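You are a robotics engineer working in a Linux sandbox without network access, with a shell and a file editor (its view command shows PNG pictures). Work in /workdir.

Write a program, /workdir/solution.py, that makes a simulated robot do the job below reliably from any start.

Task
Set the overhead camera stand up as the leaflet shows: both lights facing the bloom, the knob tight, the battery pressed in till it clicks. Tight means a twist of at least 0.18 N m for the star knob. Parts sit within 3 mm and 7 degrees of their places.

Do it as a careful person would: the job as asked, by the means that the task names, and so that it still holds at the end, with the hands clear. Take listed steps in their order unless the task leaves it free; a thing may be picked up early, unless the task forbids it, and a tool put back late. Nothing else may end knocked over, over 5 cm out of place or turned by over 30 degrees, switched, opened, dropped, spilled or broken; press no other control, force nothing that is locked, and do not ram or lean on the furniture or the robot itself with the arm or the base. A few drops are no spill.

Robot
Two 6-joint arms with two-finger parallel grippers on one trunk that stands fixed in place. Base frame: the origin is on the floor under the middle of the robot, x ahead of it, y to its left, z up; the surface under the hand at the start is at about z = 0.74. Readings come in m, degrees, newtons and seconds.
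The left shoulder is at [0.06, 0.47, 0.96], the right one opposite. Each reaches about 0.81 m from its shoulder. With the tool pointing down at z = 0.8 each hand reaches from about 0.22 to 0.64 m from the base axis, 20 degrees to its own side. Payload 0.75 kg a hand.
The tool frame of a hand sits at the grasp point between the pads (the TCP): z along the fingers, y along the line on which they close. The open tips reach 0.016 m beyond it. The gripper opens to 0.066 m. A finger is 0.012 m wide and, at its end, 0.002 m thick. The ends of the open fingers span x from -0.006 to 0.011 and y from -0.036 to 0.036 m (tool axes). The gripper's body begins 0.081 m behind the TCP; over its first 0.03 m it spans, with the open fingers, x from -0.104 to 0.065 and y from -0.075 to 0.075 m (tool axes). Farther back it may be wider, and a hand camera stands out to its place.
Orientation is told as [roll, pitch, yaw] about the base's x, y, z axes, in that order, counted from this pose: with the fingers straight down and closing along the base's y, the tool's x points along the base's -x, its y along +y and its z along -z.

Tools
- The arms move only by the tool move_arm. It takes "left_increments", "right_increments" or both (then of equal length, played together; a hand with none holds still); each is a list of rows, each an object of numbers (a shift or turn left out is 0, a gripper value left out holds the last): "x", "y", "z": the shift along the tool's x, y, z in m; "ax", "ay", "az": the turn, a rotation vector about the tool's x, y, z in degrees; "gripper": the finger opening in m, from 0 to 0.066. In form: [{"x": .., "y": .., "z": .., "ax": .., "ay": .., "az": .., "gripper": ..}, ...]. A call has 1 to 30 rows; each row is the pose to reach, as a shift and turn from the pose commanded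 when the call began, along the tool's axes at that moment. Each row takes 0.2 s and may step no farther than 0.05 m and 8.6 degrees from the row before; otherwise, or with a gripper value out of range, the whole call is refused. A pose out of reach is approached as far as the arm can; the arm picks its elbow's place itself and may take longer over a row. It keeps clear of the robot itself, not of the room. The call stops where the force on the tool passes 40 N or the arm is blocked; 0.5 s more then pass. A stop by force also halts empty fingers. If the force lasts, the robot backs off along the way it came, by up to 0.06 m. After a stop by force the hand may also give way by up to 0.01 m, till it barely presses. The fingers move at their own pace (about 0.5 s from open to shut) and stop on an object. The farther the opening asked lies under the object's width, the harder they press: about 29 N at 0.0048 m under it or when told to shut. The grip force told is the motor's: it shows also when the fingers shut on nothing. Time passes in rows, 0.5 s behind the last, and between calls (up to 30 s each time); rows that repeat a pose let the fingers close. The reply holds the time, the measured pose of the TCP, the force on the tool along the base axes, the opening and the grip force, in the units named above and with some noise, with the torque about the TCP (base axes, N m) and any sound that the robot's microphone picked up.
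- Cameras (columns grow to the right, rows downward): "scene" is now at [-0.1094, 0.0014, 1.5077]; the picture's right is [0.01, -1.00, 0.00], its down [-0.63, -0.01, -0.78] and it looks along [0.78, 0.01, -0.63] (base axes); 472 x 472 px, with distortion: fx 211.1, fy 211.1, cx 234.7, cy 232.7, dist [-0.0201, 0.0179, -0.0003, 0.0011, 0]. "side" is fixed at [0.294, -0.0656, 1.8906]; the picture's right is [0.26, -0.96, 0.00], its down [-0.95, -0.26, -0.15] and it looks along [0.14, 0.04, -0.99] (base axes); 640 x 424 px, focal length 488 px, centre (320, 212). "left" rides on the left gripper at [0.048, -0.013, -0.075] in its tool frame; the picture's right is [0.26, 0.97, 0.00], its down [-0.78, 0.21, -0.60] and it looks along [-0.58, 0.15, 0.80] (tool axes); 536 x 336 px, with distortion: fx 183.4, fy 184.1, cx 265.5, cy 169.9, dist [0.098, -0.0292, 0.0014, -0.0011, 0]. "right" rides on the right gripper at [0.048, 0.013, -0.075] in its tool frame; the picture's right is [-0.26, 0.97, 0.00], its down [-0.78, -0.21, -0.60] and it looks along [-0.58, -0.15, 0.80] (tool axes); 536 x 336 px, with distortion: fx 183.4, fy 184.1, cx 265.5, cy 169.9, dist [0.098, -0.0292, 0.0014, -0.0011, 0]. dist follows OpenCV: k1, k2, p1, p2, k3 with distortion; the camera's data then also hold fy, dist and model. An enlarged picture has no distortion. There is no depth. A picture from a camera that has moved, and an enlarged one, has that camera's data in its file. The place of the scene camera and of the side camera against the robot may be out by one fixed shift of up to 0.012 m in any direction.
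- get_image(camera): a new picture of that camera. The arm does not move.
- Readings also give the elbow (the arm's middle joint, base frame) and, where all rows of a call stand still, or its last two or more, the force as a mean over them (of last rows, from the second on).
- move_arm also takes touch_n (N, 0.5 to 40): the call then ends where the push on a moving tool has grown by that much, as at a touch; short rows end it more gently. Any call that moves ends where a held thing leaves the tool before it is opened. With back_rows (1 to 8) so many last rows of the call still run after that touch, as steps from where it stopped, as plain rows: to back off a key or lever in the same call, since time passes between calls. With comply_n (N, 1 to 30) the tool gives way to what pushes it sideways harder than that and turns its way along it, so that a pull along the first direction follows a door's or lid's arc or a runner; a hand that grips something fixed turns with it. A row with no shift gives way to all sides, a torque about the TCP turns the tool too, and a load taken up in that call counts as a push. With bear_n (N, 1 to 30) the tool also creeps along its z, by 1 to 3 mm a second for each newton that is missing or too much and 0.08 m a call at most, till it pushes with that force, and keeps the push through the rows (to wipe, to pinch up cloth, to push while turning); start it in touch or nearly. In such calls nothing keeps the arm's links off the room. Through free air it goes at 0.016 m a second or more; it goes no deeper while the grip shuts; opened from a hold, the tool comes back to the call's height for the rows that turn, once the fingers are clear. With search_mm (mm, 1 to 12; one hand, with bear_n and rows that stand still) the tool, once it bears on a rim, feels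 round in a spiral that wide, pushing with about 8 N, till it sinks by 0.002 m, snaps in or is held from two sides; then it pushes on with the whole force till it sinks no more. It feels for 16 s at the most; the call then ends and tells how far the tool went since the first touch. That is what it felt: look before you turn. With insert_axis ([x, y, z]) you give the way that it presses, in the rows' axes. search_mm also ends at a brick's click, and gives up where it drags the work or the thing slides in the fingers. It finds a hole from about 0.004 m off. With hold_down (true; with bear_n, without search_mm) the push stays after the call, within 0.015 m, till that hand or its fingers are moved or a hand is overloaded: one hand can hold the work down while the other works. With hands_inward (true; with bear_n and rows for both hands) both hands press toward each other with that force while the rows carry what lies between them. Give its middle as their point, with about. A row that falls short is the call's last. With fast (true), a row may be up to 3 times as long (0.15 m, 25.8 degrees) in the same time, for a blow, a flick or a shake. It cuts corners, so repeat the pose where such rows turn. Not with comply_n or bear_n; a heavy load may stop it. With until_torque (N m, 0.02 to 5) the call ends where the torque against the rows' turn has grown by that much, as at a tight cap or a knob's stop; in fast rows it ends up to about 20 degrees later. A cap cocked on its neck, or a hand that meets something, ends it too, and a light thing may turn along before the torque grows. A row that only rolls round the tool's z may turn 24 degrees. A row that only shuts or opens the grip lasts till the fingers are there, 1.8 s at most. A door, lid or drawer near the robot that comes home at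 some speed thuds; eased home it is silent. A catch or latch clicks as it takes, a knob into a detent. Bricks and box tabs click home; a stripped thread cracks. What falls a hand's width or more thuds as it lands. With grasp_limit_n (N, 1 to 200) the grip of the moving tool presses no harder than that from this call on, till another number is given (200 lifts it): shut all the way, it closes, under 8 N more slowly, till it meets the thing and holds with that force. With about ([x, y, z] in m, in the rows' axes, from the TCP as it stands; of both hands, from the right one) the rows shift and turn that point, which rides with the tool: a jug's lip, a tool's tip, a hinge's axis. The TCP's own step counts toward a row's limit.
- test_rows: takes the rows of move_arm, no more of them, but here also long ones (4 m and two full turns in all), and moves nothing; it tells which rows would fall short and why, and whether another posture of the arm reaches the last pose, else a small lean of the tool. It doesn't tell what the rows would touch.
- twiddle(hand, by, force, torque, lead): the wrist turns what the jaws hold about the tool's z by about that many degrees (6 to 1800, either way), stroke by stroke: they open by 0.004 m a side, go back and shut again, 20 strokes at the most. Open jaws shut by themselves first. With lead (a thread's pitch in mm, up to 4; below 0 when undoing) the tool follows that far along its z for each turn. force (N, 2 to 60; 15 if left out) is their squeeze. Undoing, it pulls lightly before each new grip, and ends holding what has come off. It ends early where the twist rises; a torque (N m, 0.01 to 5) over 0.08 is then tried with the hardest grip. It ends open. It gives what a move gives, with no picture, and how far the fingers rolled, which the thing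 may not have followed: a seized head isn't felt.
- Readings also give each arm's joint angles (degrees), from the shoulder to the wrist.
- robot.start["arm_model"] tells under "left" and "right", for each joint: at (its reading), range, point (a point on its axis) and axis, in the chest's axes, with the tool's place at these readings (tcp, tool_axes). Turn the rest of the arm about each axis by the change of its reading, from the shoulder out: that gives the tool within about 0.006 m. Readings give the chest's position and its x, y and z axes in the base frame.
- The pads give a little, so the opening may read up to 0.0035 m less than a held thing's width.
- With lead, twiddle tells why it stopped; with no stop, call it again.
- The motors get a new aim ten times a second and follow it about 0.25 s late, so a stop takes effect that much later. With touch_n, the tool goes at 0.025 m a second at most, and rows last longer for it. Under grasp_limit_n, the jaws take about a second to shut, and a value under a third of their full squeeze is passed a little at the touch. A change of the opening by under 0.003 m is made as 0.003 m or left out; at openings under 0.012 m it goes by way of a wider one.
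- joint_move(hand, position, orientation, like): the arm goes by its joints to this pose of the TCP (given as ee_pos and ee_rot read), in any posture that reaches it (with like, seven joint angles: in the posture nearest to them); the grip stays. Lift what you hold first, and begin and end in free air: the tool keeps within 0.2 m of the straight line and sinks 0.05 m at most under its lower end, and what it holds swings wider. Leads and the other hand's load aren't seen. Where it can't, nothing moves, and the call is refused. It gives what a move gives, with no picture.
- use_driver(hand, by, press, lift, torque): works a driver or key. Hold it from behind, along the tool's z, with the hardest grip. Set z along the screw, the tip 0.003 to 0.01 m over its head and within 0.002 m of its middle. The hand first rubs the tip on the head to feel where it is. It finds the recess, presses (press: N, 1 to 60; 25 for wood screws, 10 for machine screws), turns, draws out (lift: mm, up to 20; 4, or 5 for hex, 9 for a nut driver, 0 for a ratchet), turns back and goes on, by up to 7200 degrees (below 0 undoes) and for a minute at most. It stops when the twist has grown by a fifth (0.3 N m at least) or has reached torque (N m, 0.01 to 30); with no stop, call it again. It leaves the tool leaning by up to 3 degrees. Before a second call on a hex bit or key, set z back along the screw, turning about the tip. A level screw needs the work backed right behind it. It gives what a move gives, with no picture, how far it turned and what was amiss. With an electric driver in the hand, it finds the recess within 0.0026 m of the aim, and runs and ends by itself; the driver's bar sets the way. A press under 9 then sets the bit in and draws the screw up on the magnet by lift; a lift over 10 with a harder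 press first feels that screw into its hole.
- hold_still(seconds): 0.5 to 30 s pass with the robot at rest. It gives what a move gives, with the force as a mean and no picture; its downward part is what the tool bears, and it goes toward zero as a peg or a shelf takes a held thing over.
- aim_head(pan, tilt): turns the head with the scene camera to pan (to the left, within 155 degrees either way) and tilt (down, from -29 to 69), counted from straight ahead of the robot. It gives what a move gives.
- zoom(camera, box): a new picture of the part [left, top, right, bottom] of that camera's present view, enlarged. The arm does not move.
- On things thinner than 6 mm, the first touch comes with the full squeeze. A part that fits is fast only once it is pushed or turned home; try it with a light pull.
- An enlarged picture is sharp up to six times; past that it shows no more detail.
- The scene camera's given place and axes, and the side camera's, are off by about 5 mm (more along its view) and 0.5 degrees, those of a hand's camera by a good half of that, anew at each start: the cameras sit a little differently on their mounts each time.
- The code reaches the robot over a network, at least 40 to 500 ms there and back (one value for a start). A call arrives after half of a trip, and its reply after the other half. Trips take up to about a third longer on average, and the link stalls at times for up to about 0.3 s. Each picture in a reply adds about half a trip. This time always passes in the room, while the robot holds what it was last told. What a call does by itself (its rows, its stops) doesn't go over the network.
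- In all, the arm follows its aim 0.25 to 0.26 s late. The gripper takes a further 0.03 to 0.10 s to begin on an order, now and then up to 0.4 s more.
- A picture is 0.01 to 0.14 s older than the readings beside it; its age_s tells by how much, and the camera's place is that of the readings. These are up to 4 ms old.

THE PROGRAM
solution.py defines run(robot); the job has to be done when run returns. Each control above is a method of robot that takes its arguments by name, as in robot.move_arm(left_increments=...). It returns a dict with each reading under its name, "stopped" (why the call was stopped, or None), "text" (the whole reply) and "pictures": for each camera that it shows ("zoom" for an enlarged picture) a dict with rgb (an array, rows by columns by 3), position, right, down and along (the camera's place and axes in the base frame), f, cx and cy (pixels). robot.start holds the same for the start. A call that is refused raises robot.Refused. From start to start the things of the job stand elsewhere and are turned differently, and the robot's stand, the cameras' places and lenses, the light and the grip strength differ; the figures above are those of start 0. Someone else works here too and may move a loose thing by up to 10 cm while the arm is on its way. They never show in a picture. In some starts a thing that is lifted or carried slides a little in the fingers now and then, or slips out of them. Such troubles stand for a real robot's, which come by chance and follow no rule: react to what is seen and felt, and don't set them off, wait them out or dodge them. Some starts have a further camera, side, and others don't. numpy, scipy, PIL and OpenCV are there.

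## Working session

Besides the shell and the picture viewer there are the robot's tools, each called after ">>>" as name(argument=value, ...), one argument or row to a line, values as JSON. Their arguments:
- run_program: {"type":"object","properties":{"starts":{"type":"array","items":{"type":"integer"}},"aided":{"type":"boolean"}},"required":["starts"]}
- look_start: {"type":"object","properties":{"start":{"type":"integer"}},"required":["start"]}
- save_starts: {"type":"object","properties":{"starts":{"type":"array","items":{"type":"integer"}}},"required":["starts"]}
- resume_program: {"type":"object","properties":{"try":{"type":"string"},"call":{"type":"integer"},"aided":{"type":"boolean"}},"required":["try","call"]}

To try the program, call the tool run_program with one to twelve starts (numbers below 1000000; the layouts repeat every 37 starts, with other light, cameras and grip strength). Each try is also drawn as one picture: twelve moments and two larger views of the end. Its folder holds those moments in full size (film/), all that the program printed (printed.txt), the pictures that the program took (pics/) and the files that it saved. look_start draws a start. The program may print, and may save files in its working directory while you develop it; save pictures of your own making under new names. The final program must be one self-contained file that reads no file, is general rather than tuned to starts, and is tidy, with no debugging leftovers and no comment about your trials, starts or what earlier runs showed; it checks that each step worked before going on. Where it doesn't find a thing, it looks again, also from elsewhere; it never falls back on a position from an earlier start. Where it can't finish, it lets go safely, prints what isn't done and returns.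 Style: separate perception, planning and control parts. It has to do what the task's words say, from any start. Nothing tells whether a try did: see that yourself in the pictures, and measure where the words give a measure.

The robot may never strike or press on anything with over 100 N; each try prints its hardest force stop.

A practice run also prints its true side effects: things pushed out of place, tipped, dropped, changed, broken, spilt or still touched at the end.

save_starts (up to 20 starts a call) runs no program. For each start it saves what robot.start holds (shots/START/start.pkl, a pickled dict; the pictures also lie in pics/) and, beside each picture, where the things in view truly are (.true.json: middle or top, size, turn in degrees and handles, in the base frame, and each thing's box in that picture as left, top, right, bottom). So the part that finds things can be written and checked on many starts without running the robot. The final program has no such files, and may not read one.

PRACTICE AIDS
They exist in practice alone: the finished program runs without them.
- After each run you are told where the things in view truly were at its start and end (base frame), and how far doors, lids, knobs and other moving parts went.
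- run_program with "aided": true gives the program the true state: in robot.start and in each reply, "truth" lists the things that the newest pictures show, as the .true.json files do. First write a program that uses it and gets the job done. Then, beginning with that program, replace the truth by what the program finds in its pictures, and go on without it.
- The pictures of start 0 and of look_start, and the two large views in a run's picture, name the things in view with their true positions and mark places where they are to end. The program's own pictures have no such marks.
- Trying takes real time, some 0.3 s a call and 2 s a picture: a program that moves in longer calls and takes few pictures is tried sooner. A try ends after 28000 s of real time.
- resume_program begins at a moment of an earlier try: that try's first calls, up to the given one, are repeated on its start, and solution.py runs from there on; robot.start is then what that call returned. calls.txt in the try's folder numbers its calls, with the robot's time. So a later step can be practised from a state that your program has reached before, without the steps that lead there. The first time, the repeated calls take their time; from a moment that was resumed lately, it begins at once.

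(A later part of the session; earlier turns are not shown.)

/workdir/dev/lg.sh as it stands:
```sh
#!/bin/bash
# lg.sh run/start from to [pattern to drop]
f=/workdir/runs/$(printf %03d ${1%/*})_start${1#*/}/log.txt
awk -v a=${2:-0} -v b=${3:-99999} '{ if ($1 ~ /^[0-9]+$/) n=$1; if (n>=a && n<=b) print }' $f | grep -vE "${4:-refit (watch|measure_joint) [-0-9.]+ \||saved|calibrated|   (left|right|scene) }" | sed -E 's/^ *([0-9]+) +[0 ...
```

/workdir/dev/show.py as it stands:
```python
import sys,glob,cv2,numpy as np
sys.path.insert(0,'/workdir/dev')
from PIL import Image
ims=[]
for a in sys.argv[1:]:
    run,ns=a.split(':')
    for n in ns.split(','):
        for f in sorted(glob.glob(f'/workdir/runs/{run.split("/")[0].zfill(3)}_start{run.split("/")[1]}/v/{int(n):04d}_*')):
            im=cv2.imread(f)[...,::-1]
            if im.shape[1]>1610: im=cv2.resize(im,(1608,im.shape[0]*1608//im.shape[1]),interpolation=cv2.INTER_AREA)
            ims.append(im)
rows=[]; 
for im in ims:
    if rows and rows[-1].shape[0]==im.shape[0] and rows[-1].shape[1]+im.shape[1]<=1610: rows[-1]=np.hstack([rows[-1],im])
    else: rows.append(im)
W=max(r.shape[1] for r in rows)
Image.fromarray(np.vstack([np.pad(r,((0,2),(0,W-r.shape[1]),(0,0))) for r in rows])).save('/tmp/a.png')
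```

```bash
cd /workdir; cat src/c_kit.py
```

```text
# ======================================================================================================================
# The kit: each part's shape, where it can be gripped, and where the leaflet puts it (dimensions in mm)
# ======================================================================================================================

@dataclass
class Pinch:
    """A place for the fingertips: its middle, the line on which they close, the width there, and how far past it they go."""
    point: tuple
    axis: np.ndarray
    width: float
    cost: float = 0.0
    depths: tuple = (6, 1.5)


@dataclass(eq=False)
class Kind:
    """What is known of a sort of part. Its z runs up from its foot as it sits in the finished stand."""
    shape: Shape
    folds: int = 1              # turns about z that leave it the same; 0 for a round part
    rests: tuple = ()           # which of its directions point up as it lies steadily
    pinches: tuple = ()         # one of each set that looks alike
    foot: tuple = (0, 0, 0)     # the point at which it first meets the stand
    entry: float = 0.0          # how far above its place it is then
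    squeeze: float = 200        # newtons
    push: float = 5             # newtons that ease it in
    reversible: bool = False    # either end may be up
    screwed: bool = False
    clicks: bool = False

    def twins(self, steps=12):
        """The changes of pose that make no difference."""
        count = self.folds or steps
        turns = [frame(rz(2 * np.pi * i / count)) for i in range(count)]
        flip = frame(rx(np.pi), self.shape.high[2] * EZ)
        return np.array(turns + [flip @ turn for turn in turns if self.reversible])

    def lies(self):
        """All directions that may point up, steadily or not, leaving out those that look alike."""
        lies, twins = [], self.twins()[:, :3, :3]
        for up in (*self.rests, EZ, -EZ, EY, -EY, EX, -EX):
            if all((twins @ up @ other).max() < 0.95 for other in lies):
                lies.append(up)
        return lies

    def like(self, pose, other):
        """The twin of the pose that is turned most like the other pose."""
        twins = pose @ self.twins(1)
        if not self.folds:
            twins = np.array([twin @ frame(rz(heading(inv(twin) @ other))) for twin in twins])
        return twins[np.einsum('nij,ij->n', twins[:, :3, :3], other[:3, :3]).argmax()]

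    def levelled(self, pose):
        """The same pose, but for a round part with its x level."""
        return pose if self.folds else pose @ frame(rz(np.arctan2(-pose[2, 0], pose[2, 1])))

    def gap(self, pose, other):
        """How far apart the part's middles are at two poses, and how far it is turned between them."""
        pose = self.like(pose, other)
        return norm(apply(pose, self.shape.middle) - apply(other, self.shape.middle)), norm(offset(pose, other)[3:])

    def same(self, pose, other, shift, turn):
        return bool(np.all(np.less(self.gap(pose, other), (shift, turn))))


def with_sockets(shape):
    shape.spacing = 2 * MM
    shape.box((35, 35), (10, 45), 'dark', (0, 65), foot=False).rectangle((21, 21), 45, (0, 65))
    for x in (-96, 96):
        shape.box((23, 31), (10, 26), 'dark', (x, -40), foot=False).rectangle((5, 13), 26, (x, -40))
    return shape.cylinder(6, (10, 16), 'steel', (0, -40), rims=(1,))


def base_kind():
    shape = with_sockets(Shape(4).box((250, 190), (0, 10), 'plate', foot=False))
    pinches = [Pinch((0, 65, 29), axis, 35, depths=(8,)) for axis in (EX, EY)]
    pinches += [Pinch((x, -40, 20), axis, width, 2, (4,)) for x in (-96, 96) for axis, width in ((EX, 23), (EY, 31))]
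    return Kind(shape.finish(900), pinches=pinches)


def parts_board_kind():
    shape = Shape(5).box((240, 280), (0, 18), 'board', foot=False)
    shape.spacing = 2.5 * MM
    shape.box((31, 31), (18, 48), 'board', (40, 80), foot=False)
    for place in ((75, -25), (-5, -20)):
        shape.cylinder(5, (18, 26), 'board', place, rims=(1,))
    return Kind(shape.finish(900))


def gear_board_kind():
    shape = Shape(5).box((230, 260), (0, 18), 'board', foot=False)
    shape.spacing = 2.5 * MM
    shape.box((39, 25), (18, 26), 'board', (25, 0), foot=False).circle(26, 18, (-55, -65)).circle(8, 18, (70, -75))
    return Kind(shape.rectangle((5, 13), 18, (-60, 70)).rectangle((5, 13), 18, (60, 70)).finish(900))


def plinth_kind():
    shape = Shape(2.5).cylinder(56, (0, 20), 'white').circle(5, 20).circle(7, 0)
    pinches = [Pinch((0, 0, 11), EX, 56), Pinch((14, 0, 10), EZ, 20, 0.5)]
    return Kind(shape.finish(), 0, (EZ, -EZ, EY), pinches, entry=6 * MM)


def bloom_kind():
    shape = Shape(0.8).turned([(1, 0), (2.8, 0.1), (4, 1.5), (4, 13)], 'stalk', rims=()).turned([(10, 13), (15, 18)], 'stalk', rims=())
    shape.spacing, shape.ragged = 2 * MM, {'stalk': 0, 'petal': 1.5 * MM}
    shape.turned([(16, 18), (32, 22), (41, 29), (46.5, 40), (26, 47)], 'petal', rims=())
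    rests = (-EZ, unit(np.array([0, 1, 0.8])))
    return Kind(shape.finish(), 0, rests, [Pinch((0, 0, 36), EX, 44)], entry=13 * MM, squeeze=13, push=1.5)


def light_kind():
    shape = Shape(1.5).box((4, 12), (0, 14), 'steel').box((14, 20), (14, 18), 'dark')
    shape.cylinder(8, (18, 54), 'steel', rims=()).soft_box((16, 46), (54, 94), 3, 'dark')
    shape.loop([(8, -20.3, 56.8), (8, 20.3, 56.8), (8, 20.3, 91.2), (8, -20.3, 91.2)])
    shape.patch((7.9, -20.3, 56.8), (8, 20.3, 91.2), 'led')
    pinches = [Pinch((0, 0, z), axis, width, cost) for z, cost in ((66, 0), (80, 0.2)) for axis, width in ((EX, 16), (EY, 46))]
    return Kind(shape.finish(), 1, (EX, -EX, -EZ), pinches + [Pinch((0, 0, 34), axis, 8, 0.8) for axis in (EX, EY)], entry=14 * MM)


def column_kind():
    shape = Shape(3).box((20, 20), (0, 150), 'mirror')
    shape.spacing = 1.5 * MM
    shape.box((12, 12), (150, 161), 'steel', foot=False).cylinder(6, (161, 175), 'steel', rims=(1,))
    pinches = [Pinch((0, 0, z), EX, 20, cost, (6,)) for z, cost in ((60, 0), (80, 0.4), (115, 1.5), (30, 3), (138, 3))]
    return Kind(shape.finish(), 4, (EX,), pinches, entry=35 * MM)


def boom_kind():
    shape = Shape(3).box((48, 205), (0, 12), 'blue')
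    shape.spacing = 2 * MM
    for y in (-98.3, -56.7):
        shape.box((48, 4), (12, 18), 'blue', (0, y), foot=False)
    for z in (0, 12):
        shape.circle(25, z, (0, -77.5)).rectangle((13, 13), z, (0, 27.5))
    shape.circle(7, 12, (0, -24.5)).cylinder(7, (12, 28), 'steel', (0, 83.5), rims=(1,))
    pinches = [Pinch((0, y, 7), EX, 48, abs(y - 18) / 25, (5, 2)) for y in (18, 5, -12, 38, -38, 62)]
    return Kind(shape.finish(700), 1, (EZ,), pinches, (0, 27.5 * MM, 0), entry=11 * MM)


def knob_kind():
    shape = Shape(1.5).cylinder(24, (0, 12), 'red', rims=(0,)).lobed(6, 0.8, ((15.65, 13), (15.65, 24), (14.05, 27)), 'red')
    pinches = [Pinch((0, 0, 19), EY, 30.5, depths=(4, 0)), Pinch((0, 0, 19), EX, 32.5, 0.6, (4, 0)), Pinch((0, 0, 6), EX, 24, 0.5)]
    pinches += [Pinch((6, 0, 13.5), EZ, 27, 2, (4,))]
    return Kind(shape.finish(), 6, (EZ, -EZ, EY), pinches, entry=13 * MM, screwed=True)


def weight_kind():
    shape = Shape(2).cylinder(36.5, (0, 20), 'brass').circle(8, 0).circle(8, 20)
    pinches = [Pinch((0, 0, 10), EX, 36.5, depths=(5, 1.5)), Pinch((0, 10, 10), EZ, 20, 0.5)]
    return Kind(shape.finish(), 0, (EZ,), pinches, entry=16 * MM, reversible=True)


def camera_kind():
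    shape = Shape(2).box((52, 36), (14, 46), 'white').cylinder(24, (0, 14), 'dark').rectangle((29, 15), 46)
    for y in (-18, 18):
        shape.loop([(-20.2, y, 18), (20.2, y, 18), (20.2, y, 42), (-20.2, y, 42)])
        shape.patch((-20.2, y - 0.1, 18), (20.2, y + 0.1, 42), 'dark')
    shape.patch((-14.5, -7.5, 45.9), (14.5, 7.5, 46), 'hollow')
    pinches = [Pinch((0, 0, z), axis, width, cost) for z, cost in ((30, 0), (37, 0.2)) for axis, width in ((EX, 52), (EY, 36))]
    return Kind(shape.finish(), 2, (EZ, -EZ, EX, EY), pinches + [Pinch((0, 0, 23), EZ, 46, 2)], entry=14 * MM)


def battery_kind():
    shape = Shape(1.5).box((28, 14), (0, 25), 'teal').box((28, 14), (25, 31), 'dark', foot=False)
    pinches = [Pinch((0, 0, z), axis, width, cost) for z, cost in ((25, 0), (18, 0), (8, 1)) for axis, width in ((EX, 28), (EY, 14))]
    pinches += [Pinch((x, 0, 15.5), EZ, 31, 1 + x / 10) for x in (0, 6)]
    return Kind(shape.finish(), 2, (EZ, -EZ, EX, EY), pinches, entry=16 * MM, clicks=True)


def microphone_kind():
    shape = Shape(1.5).turned([(4, 0), (6, 2), (6, 10)], 'steel', rims=(0,)).cylinder(14, (10, 32), 'dark', rims=(0,))
    shape.turned([(18, 32), (21, 34), (21, 53), (17, 57), (8, 60)], 'dark')
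    pinches = [Pinch((0, 0, 21), EX, 14, 0.2), Pinch((0, 0, 42), EX, 21), Pinch((0, 0, 30), EZ, 60, 6, (5, 3))]
    return Kind(shape.finish(), 0, (EY,), pinches, entry=10 * MM)


KINDS = {'base': base_kind(), 'parts board': parts_board_kind(), 'gear board': gear_board_kind(),
         'plinth': plinth_kind(), 'bloom': bloom_kind(), 'light': light_kind(), 'column': column_kind(),
         'boom': boom_kind(), 'knob': knob_kind(), 'counterweight': weight_kind(), 'camera': camera_kind(),
         'battery': battery_kind(), 'microphone': microphone_kind()}
SLABS = ('base', 'parts board', 'gear board')
BOARDS, BOARD_HEIGHT = SLABS[1:], 18 * MM
SOCKETS = with_sockets(Shape()).finish(200)
SOCKET, BOOM_HOLE, TENON = np.array([0, 65, 25]) * MM, np.array([0, 27.5, 6]) * MM, 156 * MM    # middles, in base, boom and column

# The leaflet's steps in order: the part, what it goes on, and its place there. The lights' faces are on their +x.
LEAFLET = (('plinth', 'base', at(0, -40, 10)),
           ('bloom', 'plinth', at(0, 0, 7)),
           ('light', 'base', at(96, -40, 12, turn=np.pi)),
           ('light', 'base', at(-96, -40, 12)),
           ('column', 'base', at(0, 65, 10)),
           ('boom', 'column', at(0, -27.5, 150)),
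           ('knob', 'column', at(0, 0, 162)),
           ('counterweight', 'boom', at(0, 83.5, 12)),
           ('camera', 'boom', at(0, -77.5, -2)),
           ('battery', 'camera', at(0, 0, 30)),
           ('microphone', 'boom', at(0, -24.5, 2)))

# The holders on the boards, in which parts may stand.
HOLDERS = {'plinth': [('parts board', at(75, -100, 18))],
           'bloom': [('parts board', at(-10, -100, 5))],
           'column': [('parts board', at(40, 80, 18))],
           'counterweight': [('parts board', at(75, -25, 18))],
           'knob': [('parts board', at(-5, -20, 18))],
           'light': [('gear board', at(x, 70, 4, turn=turn)) for x in (-60, 60) for turn in (0, np.pi)],
           'camera': [('gear board', at(-55, -65, 4, turn=turn)) for turn in np.arange(12) * np.pi / 12],
           'battery': [('gear board', at(25, 0, 18))],
           'microphone': [('gear board', at(70, -75, 8))]}


@dataclass(eq=False)
class Thing:
    name: str
    pose: np.ndarray = None     # None while it is not known where it is
    parent: 'Thing' = None      # what it sits on, once it is fitted
    examined: bool = False      # whether its pose comes from a close look
    mirages: tuple = ()         # places where it seemed to be but was not

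    @property
    def kind(self):
        return KINDS[self.name]

    @property
    def shape(self):
        return self.kind.shape

    @property
    def middle(self):
        return apply(self.pose, self.shape.middle)


@dataclass(eq=False)
class Step:
    """One of the leaflet's steps."""
    name: str
    parent: Thing
    place: np.ndarray
    part: Thing = None          # the part that has been fitted
    done: bool = False

    @property
    def kind(self):
        return KINDS[self.name]

    @property
    def target(self):
        return self.parent.pose @ self.place

    @property
    def mouth(self):
        """Where the part's foot goes in."""
        return apply(self.target, self.kind.foot + self.kind.entry * EZ)

    def miss(self, pose):
        """Where the foot of the part at this pose is from its place, along the axes of that."""
        foot = np.array(self.kind.foot, float)
        return (apply(pose, foot) - apply(self.kind.like(self.target, pose), foot)) @ self.target[:3, :3]

    def astray(self, pose):
        """How far from the middle of the mouth the axis of the part at this pose passes."""
        foot = apply(self.kind.like(pose, self.target), np.array(self.kind.foot, float))
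        return norm(np.cross(self.mouth - foot, pose[:3, 2]))

    def entered(self, pose):
        """Whether the foot of the part at this pose has passed the mouth."""
        depth = self.kind.entry - self.miss(pose)[2]
        return depth > 2.5 * MM and self.astray(pose) < 2 * MM + 0.4 * depth

    def seats(self, pose):
        """Whether the part at this pose is in its place; a screwed one only has to sit on its thread."""
        kind = self.kind
        turn = angle(pose[:3, 2], self.target[:3, 2]) if kind.screwed else kind.gap(pose, self.target)[1]
        return (self.astray(pose) < 5 * MM and self.miss(pose)[2] < (11 if kind.screwed else 3) * MM
                and turn < (15 if kind.shape.ragged else 9) * DEG)

    def assign(self, part):
        """Notes that a part is on, or with None, that it is off again."""
        if self.part:
            self.part.parent, self.part.examined, self.done = None, False, False
        self.part = part
        if part:
            part.parent = self.parent
```

```bash
cd /workdir; sed -n 1,125p src/e_search.py; sed -n 1,45p src/f_arm_model.py; grep -n "def \|class " src/a_geometry.py src/b_shapes.py; dev/lg.sh 045/121 540 640 | cut -c1-220 | head -50
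```

```text
# ======================================================================================================================
# Perception: finding the table, the slabs on it and the loose parts
# ======================================================================================================================

class Overhead:
    """A layer of a view as seen from straight above, on a grid that can be turned about its middle."""

    CELL, HALF, MIDDLE = 4 * MM, 230, np.array([0.45, 0.0])

    def __init__(self, view, layer, z=TABLE):
        cells = np.stack(np.meshgrid(*[np.arange(2 * self.HALF + 1)] * 2, indexing='ij'), -1)
        pixels = view.project(np.dstack([self.places(cells), np.full(cells.shape[:2], z)]))
        self.grid = cv2.remap(cv2.GaussianBlur(layer, (0, 0), 1.5), pixels.astype(np.float32), None, cv2.INTER_LINEAR,
                              borderMode=cv2.BORDER_REPLICATE)

    def places(self, cells, turn=0.0):
        return self.MIDDLE + (np.asarray(cells) - self.HALF) * self.CELL @ rz(turn)[:2, :2].T

    def cells(self, places):
        return np.clip(np.round((places[..., :2] - self.MIDDLE) / self.CELL).astype(int) + self.HALF, 0, 2 * self.HALF)

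    def turned(self, turn):
        matrix = cv2.getRotationMatrix2D((self.HALF, self.HALF), -turn / DEG, 1)
        return cv2.warpAffine(self.grid, matrix, self.grid.shape, borderMode=cv2.BORDER_REPLICATE)

    def rises(self, turn, axis):
        """Where the layer steps up (1) or down (-1) along an axis of the turned grid."""
        grid = self.turned(turn)
        return np.clip((np.roll(grid, -1, axis) - np.roll(grid, 1, axis)) / 0.2, -1, 1)

    def rectangles(self, size, count):
        """The poses of the rectangles of that size whose outlines stand out best."""
        length, width = np.round(np.array(size) / self.CELL / 2).astype(int)
        found = []
        for turn in np.arange(0, 180, 2) * DEG:
            ends, sides = cv2.blur(self.rises(turn, 0), (2 * width + 1, 1)), cv2.blur(self.rises(turn, 1), (1, 2 * length + 1))
            score = np.roll(ends, length, 0) - np.roll(ends, -length, 0) + np.roll(sides, width, 1) - np.roll(sides, -width, 1)
            for _ in range(2):
                cell = np.unravel_index(score.argmax(), score.shape)
                found.append((score[cell], frame(rz(turn), [*self.places(cell, turn), TABLE])))
                cv2.circle(score, (int(cell[1]), int(cell[0])), int(width), 0, -1)
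        poses = []
        for _, pose in sorted(found, key=lambda entry: -entry[0]):
            if all(norm(offset(pose, other)[:3]) > 0.02 or abs(wrap(heading(pose) - heading(other), np.pi)) > 0.3 for other in poses):
                poses.append(pose)
                if len(poses) == count:
                    break
        return poses


def disc(radius):
    return cv2.getStructuringElement(cv2.MORPH_ELLIPSE, (2 * int(radius) + 1,) * 2)


def bulk(layer, radius):
    """Those areas of a layer that are wider than any loose part."""
    small = cv2.resize(layer, None, fx=8 / radius, fy=8 / radius, interpolation=cv2.INTER_AREA)
    small = cv2.morphologyEx(cv2.morphologyEx(small, cv2.MORPH_CLOSE, disc(3)), cv2.MORPH_OPEN, disc(8))
    return cv2.resize(cv2.dilate(small, disc(3)), layer.shape[::-1])


class Bench:
    """What is known of the table and of all that stands on it."""

    def __init__(self):
        self.slabs = {name: Thing(name) for name in SLABS}
        self.parts = [Thing(name) for name, _, _ in LEAFLET]
        self.steps = [Step(name, self[parent], place) for name, parent, place in LEAFLET]
        self.front = self.wall = self.leaflet = self.bare = None

    def __getitem__(self, name):
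        return self.slabs.get(name) or next(part for part in self.parts if part.name == name)

    def things(self, but=()):
        return [thing for thing in [*self.slabs.values(), *self.parts] if thing.pose is not None and thing not in but]

    def bodies(self, but=()):
        return [(thing.shape, thing.pose) for thing in self.things(but)]

    def loose(self, but=()):
        """The parts whose places are known and that are not fitted yet."""
        return [part for part in self.parts if part.pose is not None and not part.parent and part not in but]

    def neighbours(self, part, pose, within):
        """The loose parts that are within a distance of a part at a pose, the nearest first."""
        gaps = {other: clearance([(other.shape, other.pose)], [(part.shape, pose)]) for other in self.loose([part])}
        return sorted((other for other in gaps if gaps[other] < within), key=gaps.get)

    def burdens(self, part):
        """The loose parts that would be raised or toppled if a part were lifted."""
        def gap(other, lift):
            return clearance([(other.shape, other.pose)], [(part.shape, moved(part.pose, lift * EZ))])

        return [other for other in self.neighbours(part, part.pose, 0.02)
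                if min(gap(other, lift) for lift in (0.006, 0.012, 0.02, 0.03, 0.04)) < min(gap(other, 0), 0) - 1.5 * MM]

    def riders(self, thing):
        """All the parts that are fitted on a thing."""
        return [rider for part in self.parts if part.parent is thing for rider in [part, *self.riders(part)]]

    def shift(self, thing, pose):
        """Moves a thing together with all that is fitted on it."""
        for rider in self.riders(thing):
            rider.pose = pose @ inv(thing.pose) @ rider.pose
        thing.pose = pose

    def ground(self, points, margin=0.0):
        """The height of the table, or of the slab on it, under each point."""
        heights = np.full(points.shape[:-1], TABLE)
        for slab in self.slabs.values():
            if slab.pose is not None:
                top = slab.shape.solids[0].corners.max(0) + (margin, margin, 0)
                local = (points[..., :2] - slab.pose[:2, 3]) @ slab.pose[:2, :2]
                heights[(np.abs(local[..., 0]) < top[0]) & (np.abs(local[..., 1]) < top[1])] = TABLE + top[2]
        return heights

    def heights(self, shape, poses):
        """How far a shape is above the ground at each of the poses."""
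        points = apply_all(poses, shape.outline)
        return (points[..., 2] - self.ground(points, -2 * MM)).min(1)

    def inside(self, points):
        """How far the points lie from the table's front edge and from the wall."""


# ======================================================================================================================
# The robot's model: kinematics and calibration
# ======================================================================================================================

HANDS = ('left', 'right')
DOWNWARD = np.diag([-1.0, 1.0, -1.0])
OPEN = 0.066
FINGERTIP = np.array([3, 0, 16]) * MM
UPPER_ARM = Shape(25).lofted([(40, (-35, 35), (-50, 50)), (330, (-35, 90), (-50, 50))]).finish(60)
FOREARM = Shape(25).lofted([(-32, (-35, 270), (-42, 42)), (38, (-35, 270), (-42, 42))]).finish(60)


def other_hand(hand):
    return HANDS[1 - HANDS.index(hand)]


@functools.lru_cache
def hand_shape(gap_mm, fingers_only=False):
    """The gripper in the tool's frame, with some room to spare around everything but the fingers."""
    shape = Shape(4)
    for side in (-1, 1):
        sections = ((16, (-3, 9), (0, 2)), (-40, (-23, 22), (6.5, 24)), (-57, (-29, 27), (8.5, 27)), (-72, (-24, 18), (8.5, 27)))
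        shape.lofted([(z, xs, side * (np.array(ys) + gap_mm / 2)) for z, xs, ys in sections])
    if not fingers_only:
        shape.spacing = 10 * MM
        shape.lofted([(z, (-36, 29), (-79, 79)) for z in (-68, -104)])
        shape.lofted([(z, (-40, 36), (-36, 36)) for z in (-104, -225)])
        shape.lofted([(z, xs, (-27, 27)) for z, xs in ((-63, (48, 54)), (-77, (25, 69)), (-92, (25, 56)))])
        shape.lofted([(z, xs, (-25, 25)) for z, xs in ((-88, (-101, -95)), (-108, (-108, -36)), (-124, (-113, -36)),
                                                       (-140, (-80, -36)))])
    return shape.finish(120)


def hand_with(gap, fingers_only=False):
    return hand_shape(int(round(np.clip(gap, 0, OPEN) / MM)), fingers_only)


class Chain:
    """One arm's kinematics. Joint angles are radians about z, y, y, x, y, x; the wrist is always kept bent one way."""

    UPPER, LOWER, HAND = np.array([0.06, 0, 0.3]), 0.3, 0.2
    TOOL_AXES = np.array([[0.0, 0, 1], [0, 1, 0], [-1, 0, 0]])
    LOW = np.array([-165, -95, 22, -168, 14, -168]) * DEG
src/a_geometry.py:27:def unit(v):
src/a_geometry.py:31:def rot(vector):
src/a_geometry.py:35:def rotvec(R):
src/a_geometry.py:39:def rx(a):
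src/a_geometry.py:44:def ry(a):
src/a_geometry.py:49:def rz(a):
src/a_geometry.py:54:def frame(R=None, p=(0, 0, 0)):
src/a_geometry.py:62:def frames(rotations, positions):
src/a_geometry.py:68:def apply(T, points):
src/a_geometry.py:72:def apply_all(poses, points):
src/a_geometry.py:77:def at(*millimetres, turn=0.0):
src/a_geometry.py:81:def moved(T, shift):
src/a_geometry.py:87:def backed(T, distance):
src/a_geometry.py:92:def nudged(T, step):
src/a_geometry.py:97:def offset(A, B):
src/a_geometry.py:102:def swing(a, b):
src/a_geometry.py:110:def angle(a, b):
src/a_geometry.py:114:def heading(T):
src/a_geometry.py:118:def wrap(a, period=2 * np.pi):
src/a_geometry.py:122:def ramp(value, zero, one):
src/a_geometry.py:126:def directions(count):
src/a_geometry.py:132:def thinned(points, spacing):
src/a_geometry.py:136:class Setback(Exception):
src/b_shapes.py:10:class Solid:
src/b_shapes.py:13:    def __init__(self, corners, colour):
src/b_shapes.py:21:    def distance(self, points):
src/b_shapes.py:25:    def hides(self, eye, points, slack):
src/b_shapes.py:36:class Shape:
src/b_shapes.py:41:    def __init__(self, spacing=2.0):
src/b_shapes.py:47:    def _edge(self, points, tangents):
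src/b_shapes.py:52:    def _fractions(self, length, least):
src/b_shapes.py:56:    def line(self, a, b):
src/b_shapes.py:60:    def loop(self, corners):
src/b_shapes.py:65:    def rectangle(self, size, z, at=(0, 0)):
src/b_shapes.py:69:    def circle(self, diameter, z, at=(0, 0)):
src/b_shapes.py:74:    def prism(self, outline, heights, colour, foot=True, lean=0):
src/b_shapes.py:81:    def lofted(self, sections, colour='dark'):
src/b_shapes.py:90:    def box(self, size, heights, colour, at=(0, 0), foot=True):
src/b_shapes.py:94:    def turned(self, profile, colour, at=(0, 0), rims=(0, -1)):
src/b_shapes.py:107:    def cylinder(self, diameter, heights, colour, at=(0, 0), rims=(0, -1)):
src/b_shapes.py:110:    def lobed(self, count, depth, profile, colour, rounding=6):
src/b_shapes.py:122:    def soft_box(self, size, heights, radius, colour):
src/b_shapes.py:132:    def patch(self, low, high, colour):
src/b_shapes.py:137:    def edges(self, eye):
src/b_shapes.py:167:    def hides(self, eye, points, slack=0.15 * MM):
src/b_shapes.py:178:    def distance(self, points):
src/b_shapes.py:181:    def nearest(self, points):
src/b_shapes.py:186:    def finish(self, samples=500):
src/b_shapes.py:214:    def exposure(self):
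src/b_shapes.py:220:def hidden_by(bodies, eye, points):
src/b_shapes.py:229:def clearance(bodies, obstacles):awk: fatal: cannot open file `/workdir/runs/037_start121/log.txt' for reading: No such file or directory
```

```bash
cd /workdir; cat dev/lg.sh; sed -n 125,150p src/e_search.py; sed -n 176,237p src/b_shapes.py; dev/lg.sh 45/121 520 640 | cut -c1-220 | head -50; ls runs/045_start121
```

```text
#!/bin/bash
# lg.sh run/start from to [pattern to drop]
f=/workdir/runs/$(printf %03d ${1%/*})_start${1#*/}/log.txt
awk -v a=${2:-0} -v b=${3:-99999} '{ if ($1 ~ /^[0-9]+$/) n=$1; if (n>=a && n<=b) print }' $f | grep -vE "${4:-refit (watch|measure_joint) [-0-9.]+ \||saved|calibrated|   (left|right|scene) }" | sed -E 's/^ *([0-9]+) +[0-9]+s +/\1 /; s/  +/ /g; s/\[ /[/g; s/ \]/]/g; s/\. /.0 /g' | cut -c1-${W:-200}
        """How far the points lie from the table's front edge and from the wall."""
        return np.minimum(points[..., 0] - self.front, points[..., 1] - self.wall)

    def holders(self, name):
        return [self.slabs[board].pose @ place for board, place in HOLDERS.get(name, ()) if self.slabs[board].pose is not None]

    def clutter(self, but):
        """Points on the table, in plan, that nothing should be put on: parts, rims, holes, cloths."""
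        points = [apply(thing.pose, thing.shape.edge_points if thing.name in BOARDS else thing.shape.cloud) for thing in self.things(but)]
        points += [pose[None, :3, 3] for name in HOLDERS for pose in self.holders(name)]
        covered = self.bare.places(np.argwhere(cv2.morphologyEx((self.bare.grid < 0.5).astype(np.uint8), cv2.MORPH_OPEN, disc(6))))
        return np.vstack([np.vstack(points)[:, :2], covered[self.ground(covered) == TABLE][::3]])

    def foreign(self, view):
        """Which pixels show something off the table, or the leaflet."""
        pixels = np.stack(np.meshgrid(*(np.arange(0, n, 8) for n in view.size)), -1) + 3.5
        points = view.on_level(pixels, TABLE)
        off = (self.inside(points) < 0.004) | (points[..., 1] > 0.66) | (points[..., 0] > 0.95)
        off = np.kron(off, np.ones((8, 8), bool))[:view.size[1], :view.size[0]]
        return off | view.silhouette([(self.leaflet, np.eye(4))] if self.leaflet else [])


def find_table(view, bench):
    """Finds the table's front edge, the wall at its right, the bare wood and the leaflet."""
    palette = view.palette
    bench.bare = Overhead(view, palette['wood'])
        return hidden

    def distance(self, points):
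        return np.min([solid.distance(points) for solid in self.solids], axis=0)

    def nearest(self, points):
        """The least distance to any of the points, or NEAR if they are all farther off."""
        points = points[((points > self.low - self.NEAR) & (points < self.high + self.NEAR)).all(1)]
        return min(self.distance(points).min(), self.NEAR) if len(points) else self.NEAR

    def finish(self, samples=500):
        """Spreads sample points, with normals, areas and colours, evenly over the outer surface."""
        self.corners = np.vstack([solid.corners for solid in self.solids])
        cloud = [self.corners, self.edge_points]
        self.corners = self.corners[ConvexHull(self.corners).vertices]
        self.low, self.high = self.corners.min(0), self.corners.max(0)
        self.middle = (self.low + self.high) / 2
        self.radius = norm(self.corners - self.middle, axis=1).max()
        faces = np.vstack([solid.corners[solid.hull.simplices] for solid in self.solids])
        normals = np.vstack([solid.hull.equations[:, :3] for solid in self.solids])
        colours = np.concatenate([[solid.colour] * len(solid.hull.simplices) for solid in self.solids]).astype(object)
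        areas = np.cumsum(norm(np.cross(faces[:, 1] - faces[:, 0], faces[:, 2] - faces[:, 0]), axis=1)) / 2
        index = np.arange(samples) + 0.5
        face = np.searchsorted(areas, index / samples * areas[-1])
        weights = np.outer(index, (0.7548776662, 0.5698402910)) % 1
        weights = np.where(weights.sum(1, keepdims=True) > 1, 1 - weights, weights)
        points = faces[face, 0] + np.einsum('nk,nkd->nd', weights, faces[face, 1:] - faces[face, :1])
        normals, colours = normals[face], colours[face]
        for low, high, colour in self.patches:
            colours[((points >= low - 1e-5) & (points <= high + 1e-5)).all(1)] = colour
        outer = self.distance(points + 0.2 * MM * normals) > 0
        self.skin, self.skin_normals, self.skin_colours = points[outer], normals[outer], colours[outer]
        self.skin_area = areas[-1] / samples
        self.cloud = thinned(np.vstack(cloud + [self.skin]), 3.5 * MM)
        self.outline = np.vstack([self.corners, self.skin[::8]])
        return self

    def exposure(self):
        """For each of the sight lines, which points of the skin are not covered by another of the solids."""
        lifted = self.skin + 0.3 * MM * self.skin_normals
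        return np.array([~self.hides(self.middle + line, lifted) | (self.skin_normals @ line < 0.1) for line in SIGHT_LINES])


def hidden_by(bodies, eye, points):
    """Which of the points are covered by one of the (shape, pose) pairs."""
    hidden = np.zeros(len(points), bool)
    for shape, pose in bodies:
        back = inv(pose)
        hidden[~hidden] = shape.hides(apply(back, eye), apply(back, points[~hidden]))
    return hidden


def clearance(bodies, obstacles):
    """The least gap between two lists of (shape, pose) pairs, up to Shape.NEAR; negative where they overlap."""
    least = Shape.NEAR
    for (a, pose_a), (b, pose_b) in itertools.product(bodies, obstacles):
        middle = (apply(pose_a, a.middle) - pose_b[:3, 3]) @ pose_b[:3, :3]
        if norm(middle - np.clip(middle, b.low, b.high)) < a.radius + least:
            between = inv(pose_b) @ pose_a
            least = min(least, b.nearest(apply(between, a.cloud)), a.nearest(apply(inv(between), b.cloud)))
    return least
526 find boom 1.31 s0.93 moved [3.2 -1.9 -2.6] 1.1s [err [3.1 -2.6 0.1] tilt 23/23]
526 plan boom left cost 4.3 last True w48 tip [0.0 18.0 5.] tilts 23>0 open 56,62 to [373.7 23.8 900.4] st 2 chk 55 0.3s
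528 refit watch 0.95 REGAIN | boom s0.64 n217 d[-4.3 28.7 -6.1 6.3 1.6 3.4] [err [-40.2 -4.9 2.6] tilt 17/0]
530 refit watch 0.82 REGAIN | boom s0.57 n172 d[-0.0 0.1 -1.5 -0.5 -0.9 0.1] [err [-40.2 -4.8 1.1] tilt 17/0]
535 ! stopped in row 1 (left hand): the force on the tool passed its limit at 40 N (the readings are from after the stop); the commanded pose is now the measured one
536 ** Setback: the left arm stopped in row 1 (left hand): the force on the tool passed its limit at 40 N (the readings are from after the stop); the commanded pose is now the measured one.
552 survey front 0.250 wall -0.74 base [367.7 -12.6] -9 [] boom1.2 1s 379MB
552 == step boom
558 find boom 1.38 s0.97 moved [9.6 6.9 -13.1] 1.1s [err [2.8 -2.8 0.1] tilt 0/0]
558 plan boom NONE 87 0.4s
558 plan boom NONE 87 0.3s
558 ** blockers of boom []
558 ** Setback: there is no way to grip the boom.
571 survey front 0.250 wall -0.74 base [367.7 -12.6] -9 [] 0s 404MB
571 == step boom
577 find boom 1.33 s0.95 moved [-0.3 0.0 -0.2] 1.3s [err [2.5 -2.8 -0.] tilt 0/0]
577 plan boom NONE 90 0.4s
577 plan boom NONE 90 0.4s
577 ** blockers of boom []
577 ** Setback: there is no way to grip the boom.
590 survey front 0.250 wall -0.74 base [367.7 -12.6] -9 [] 0s 510MB
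590 == step boom
596 find boom 1.34 s0.96 moved [0.1 -0.2 -0.] 1.2s [err [2.5 -3.0 -0.1] tilt 0/0]
596 plan boom NONE 90 0.4s
596 plan boom NONE 90 0.3s
596 ** blockers of boom []
596 ** Setback: there is no way to grip the boom.
597 ** left: ['boom', 'knob', 'counterweight', 'camera', 'battery', 'microphone']
base.pkl
calls.txt
film
film.png
log.txt
moves.txt
pics
printed.txt
s0.pkl
s1.pkl
s2.pkl
s3.pkl
s4.pkl
solution.py
v
```

```bash
cd /workdir; python3 dev/show.py 45/121:526,596; ls runs/045_start121/v | tail -8
```

```text
0528_boom.jpg
0530_boom.jpg
0552_survey.jpg
0558_find_boom.jpg
0571_survey.jpg
0577_find_boom.jpg
0590_survey.jpg
0596_find_boom.jpg
```

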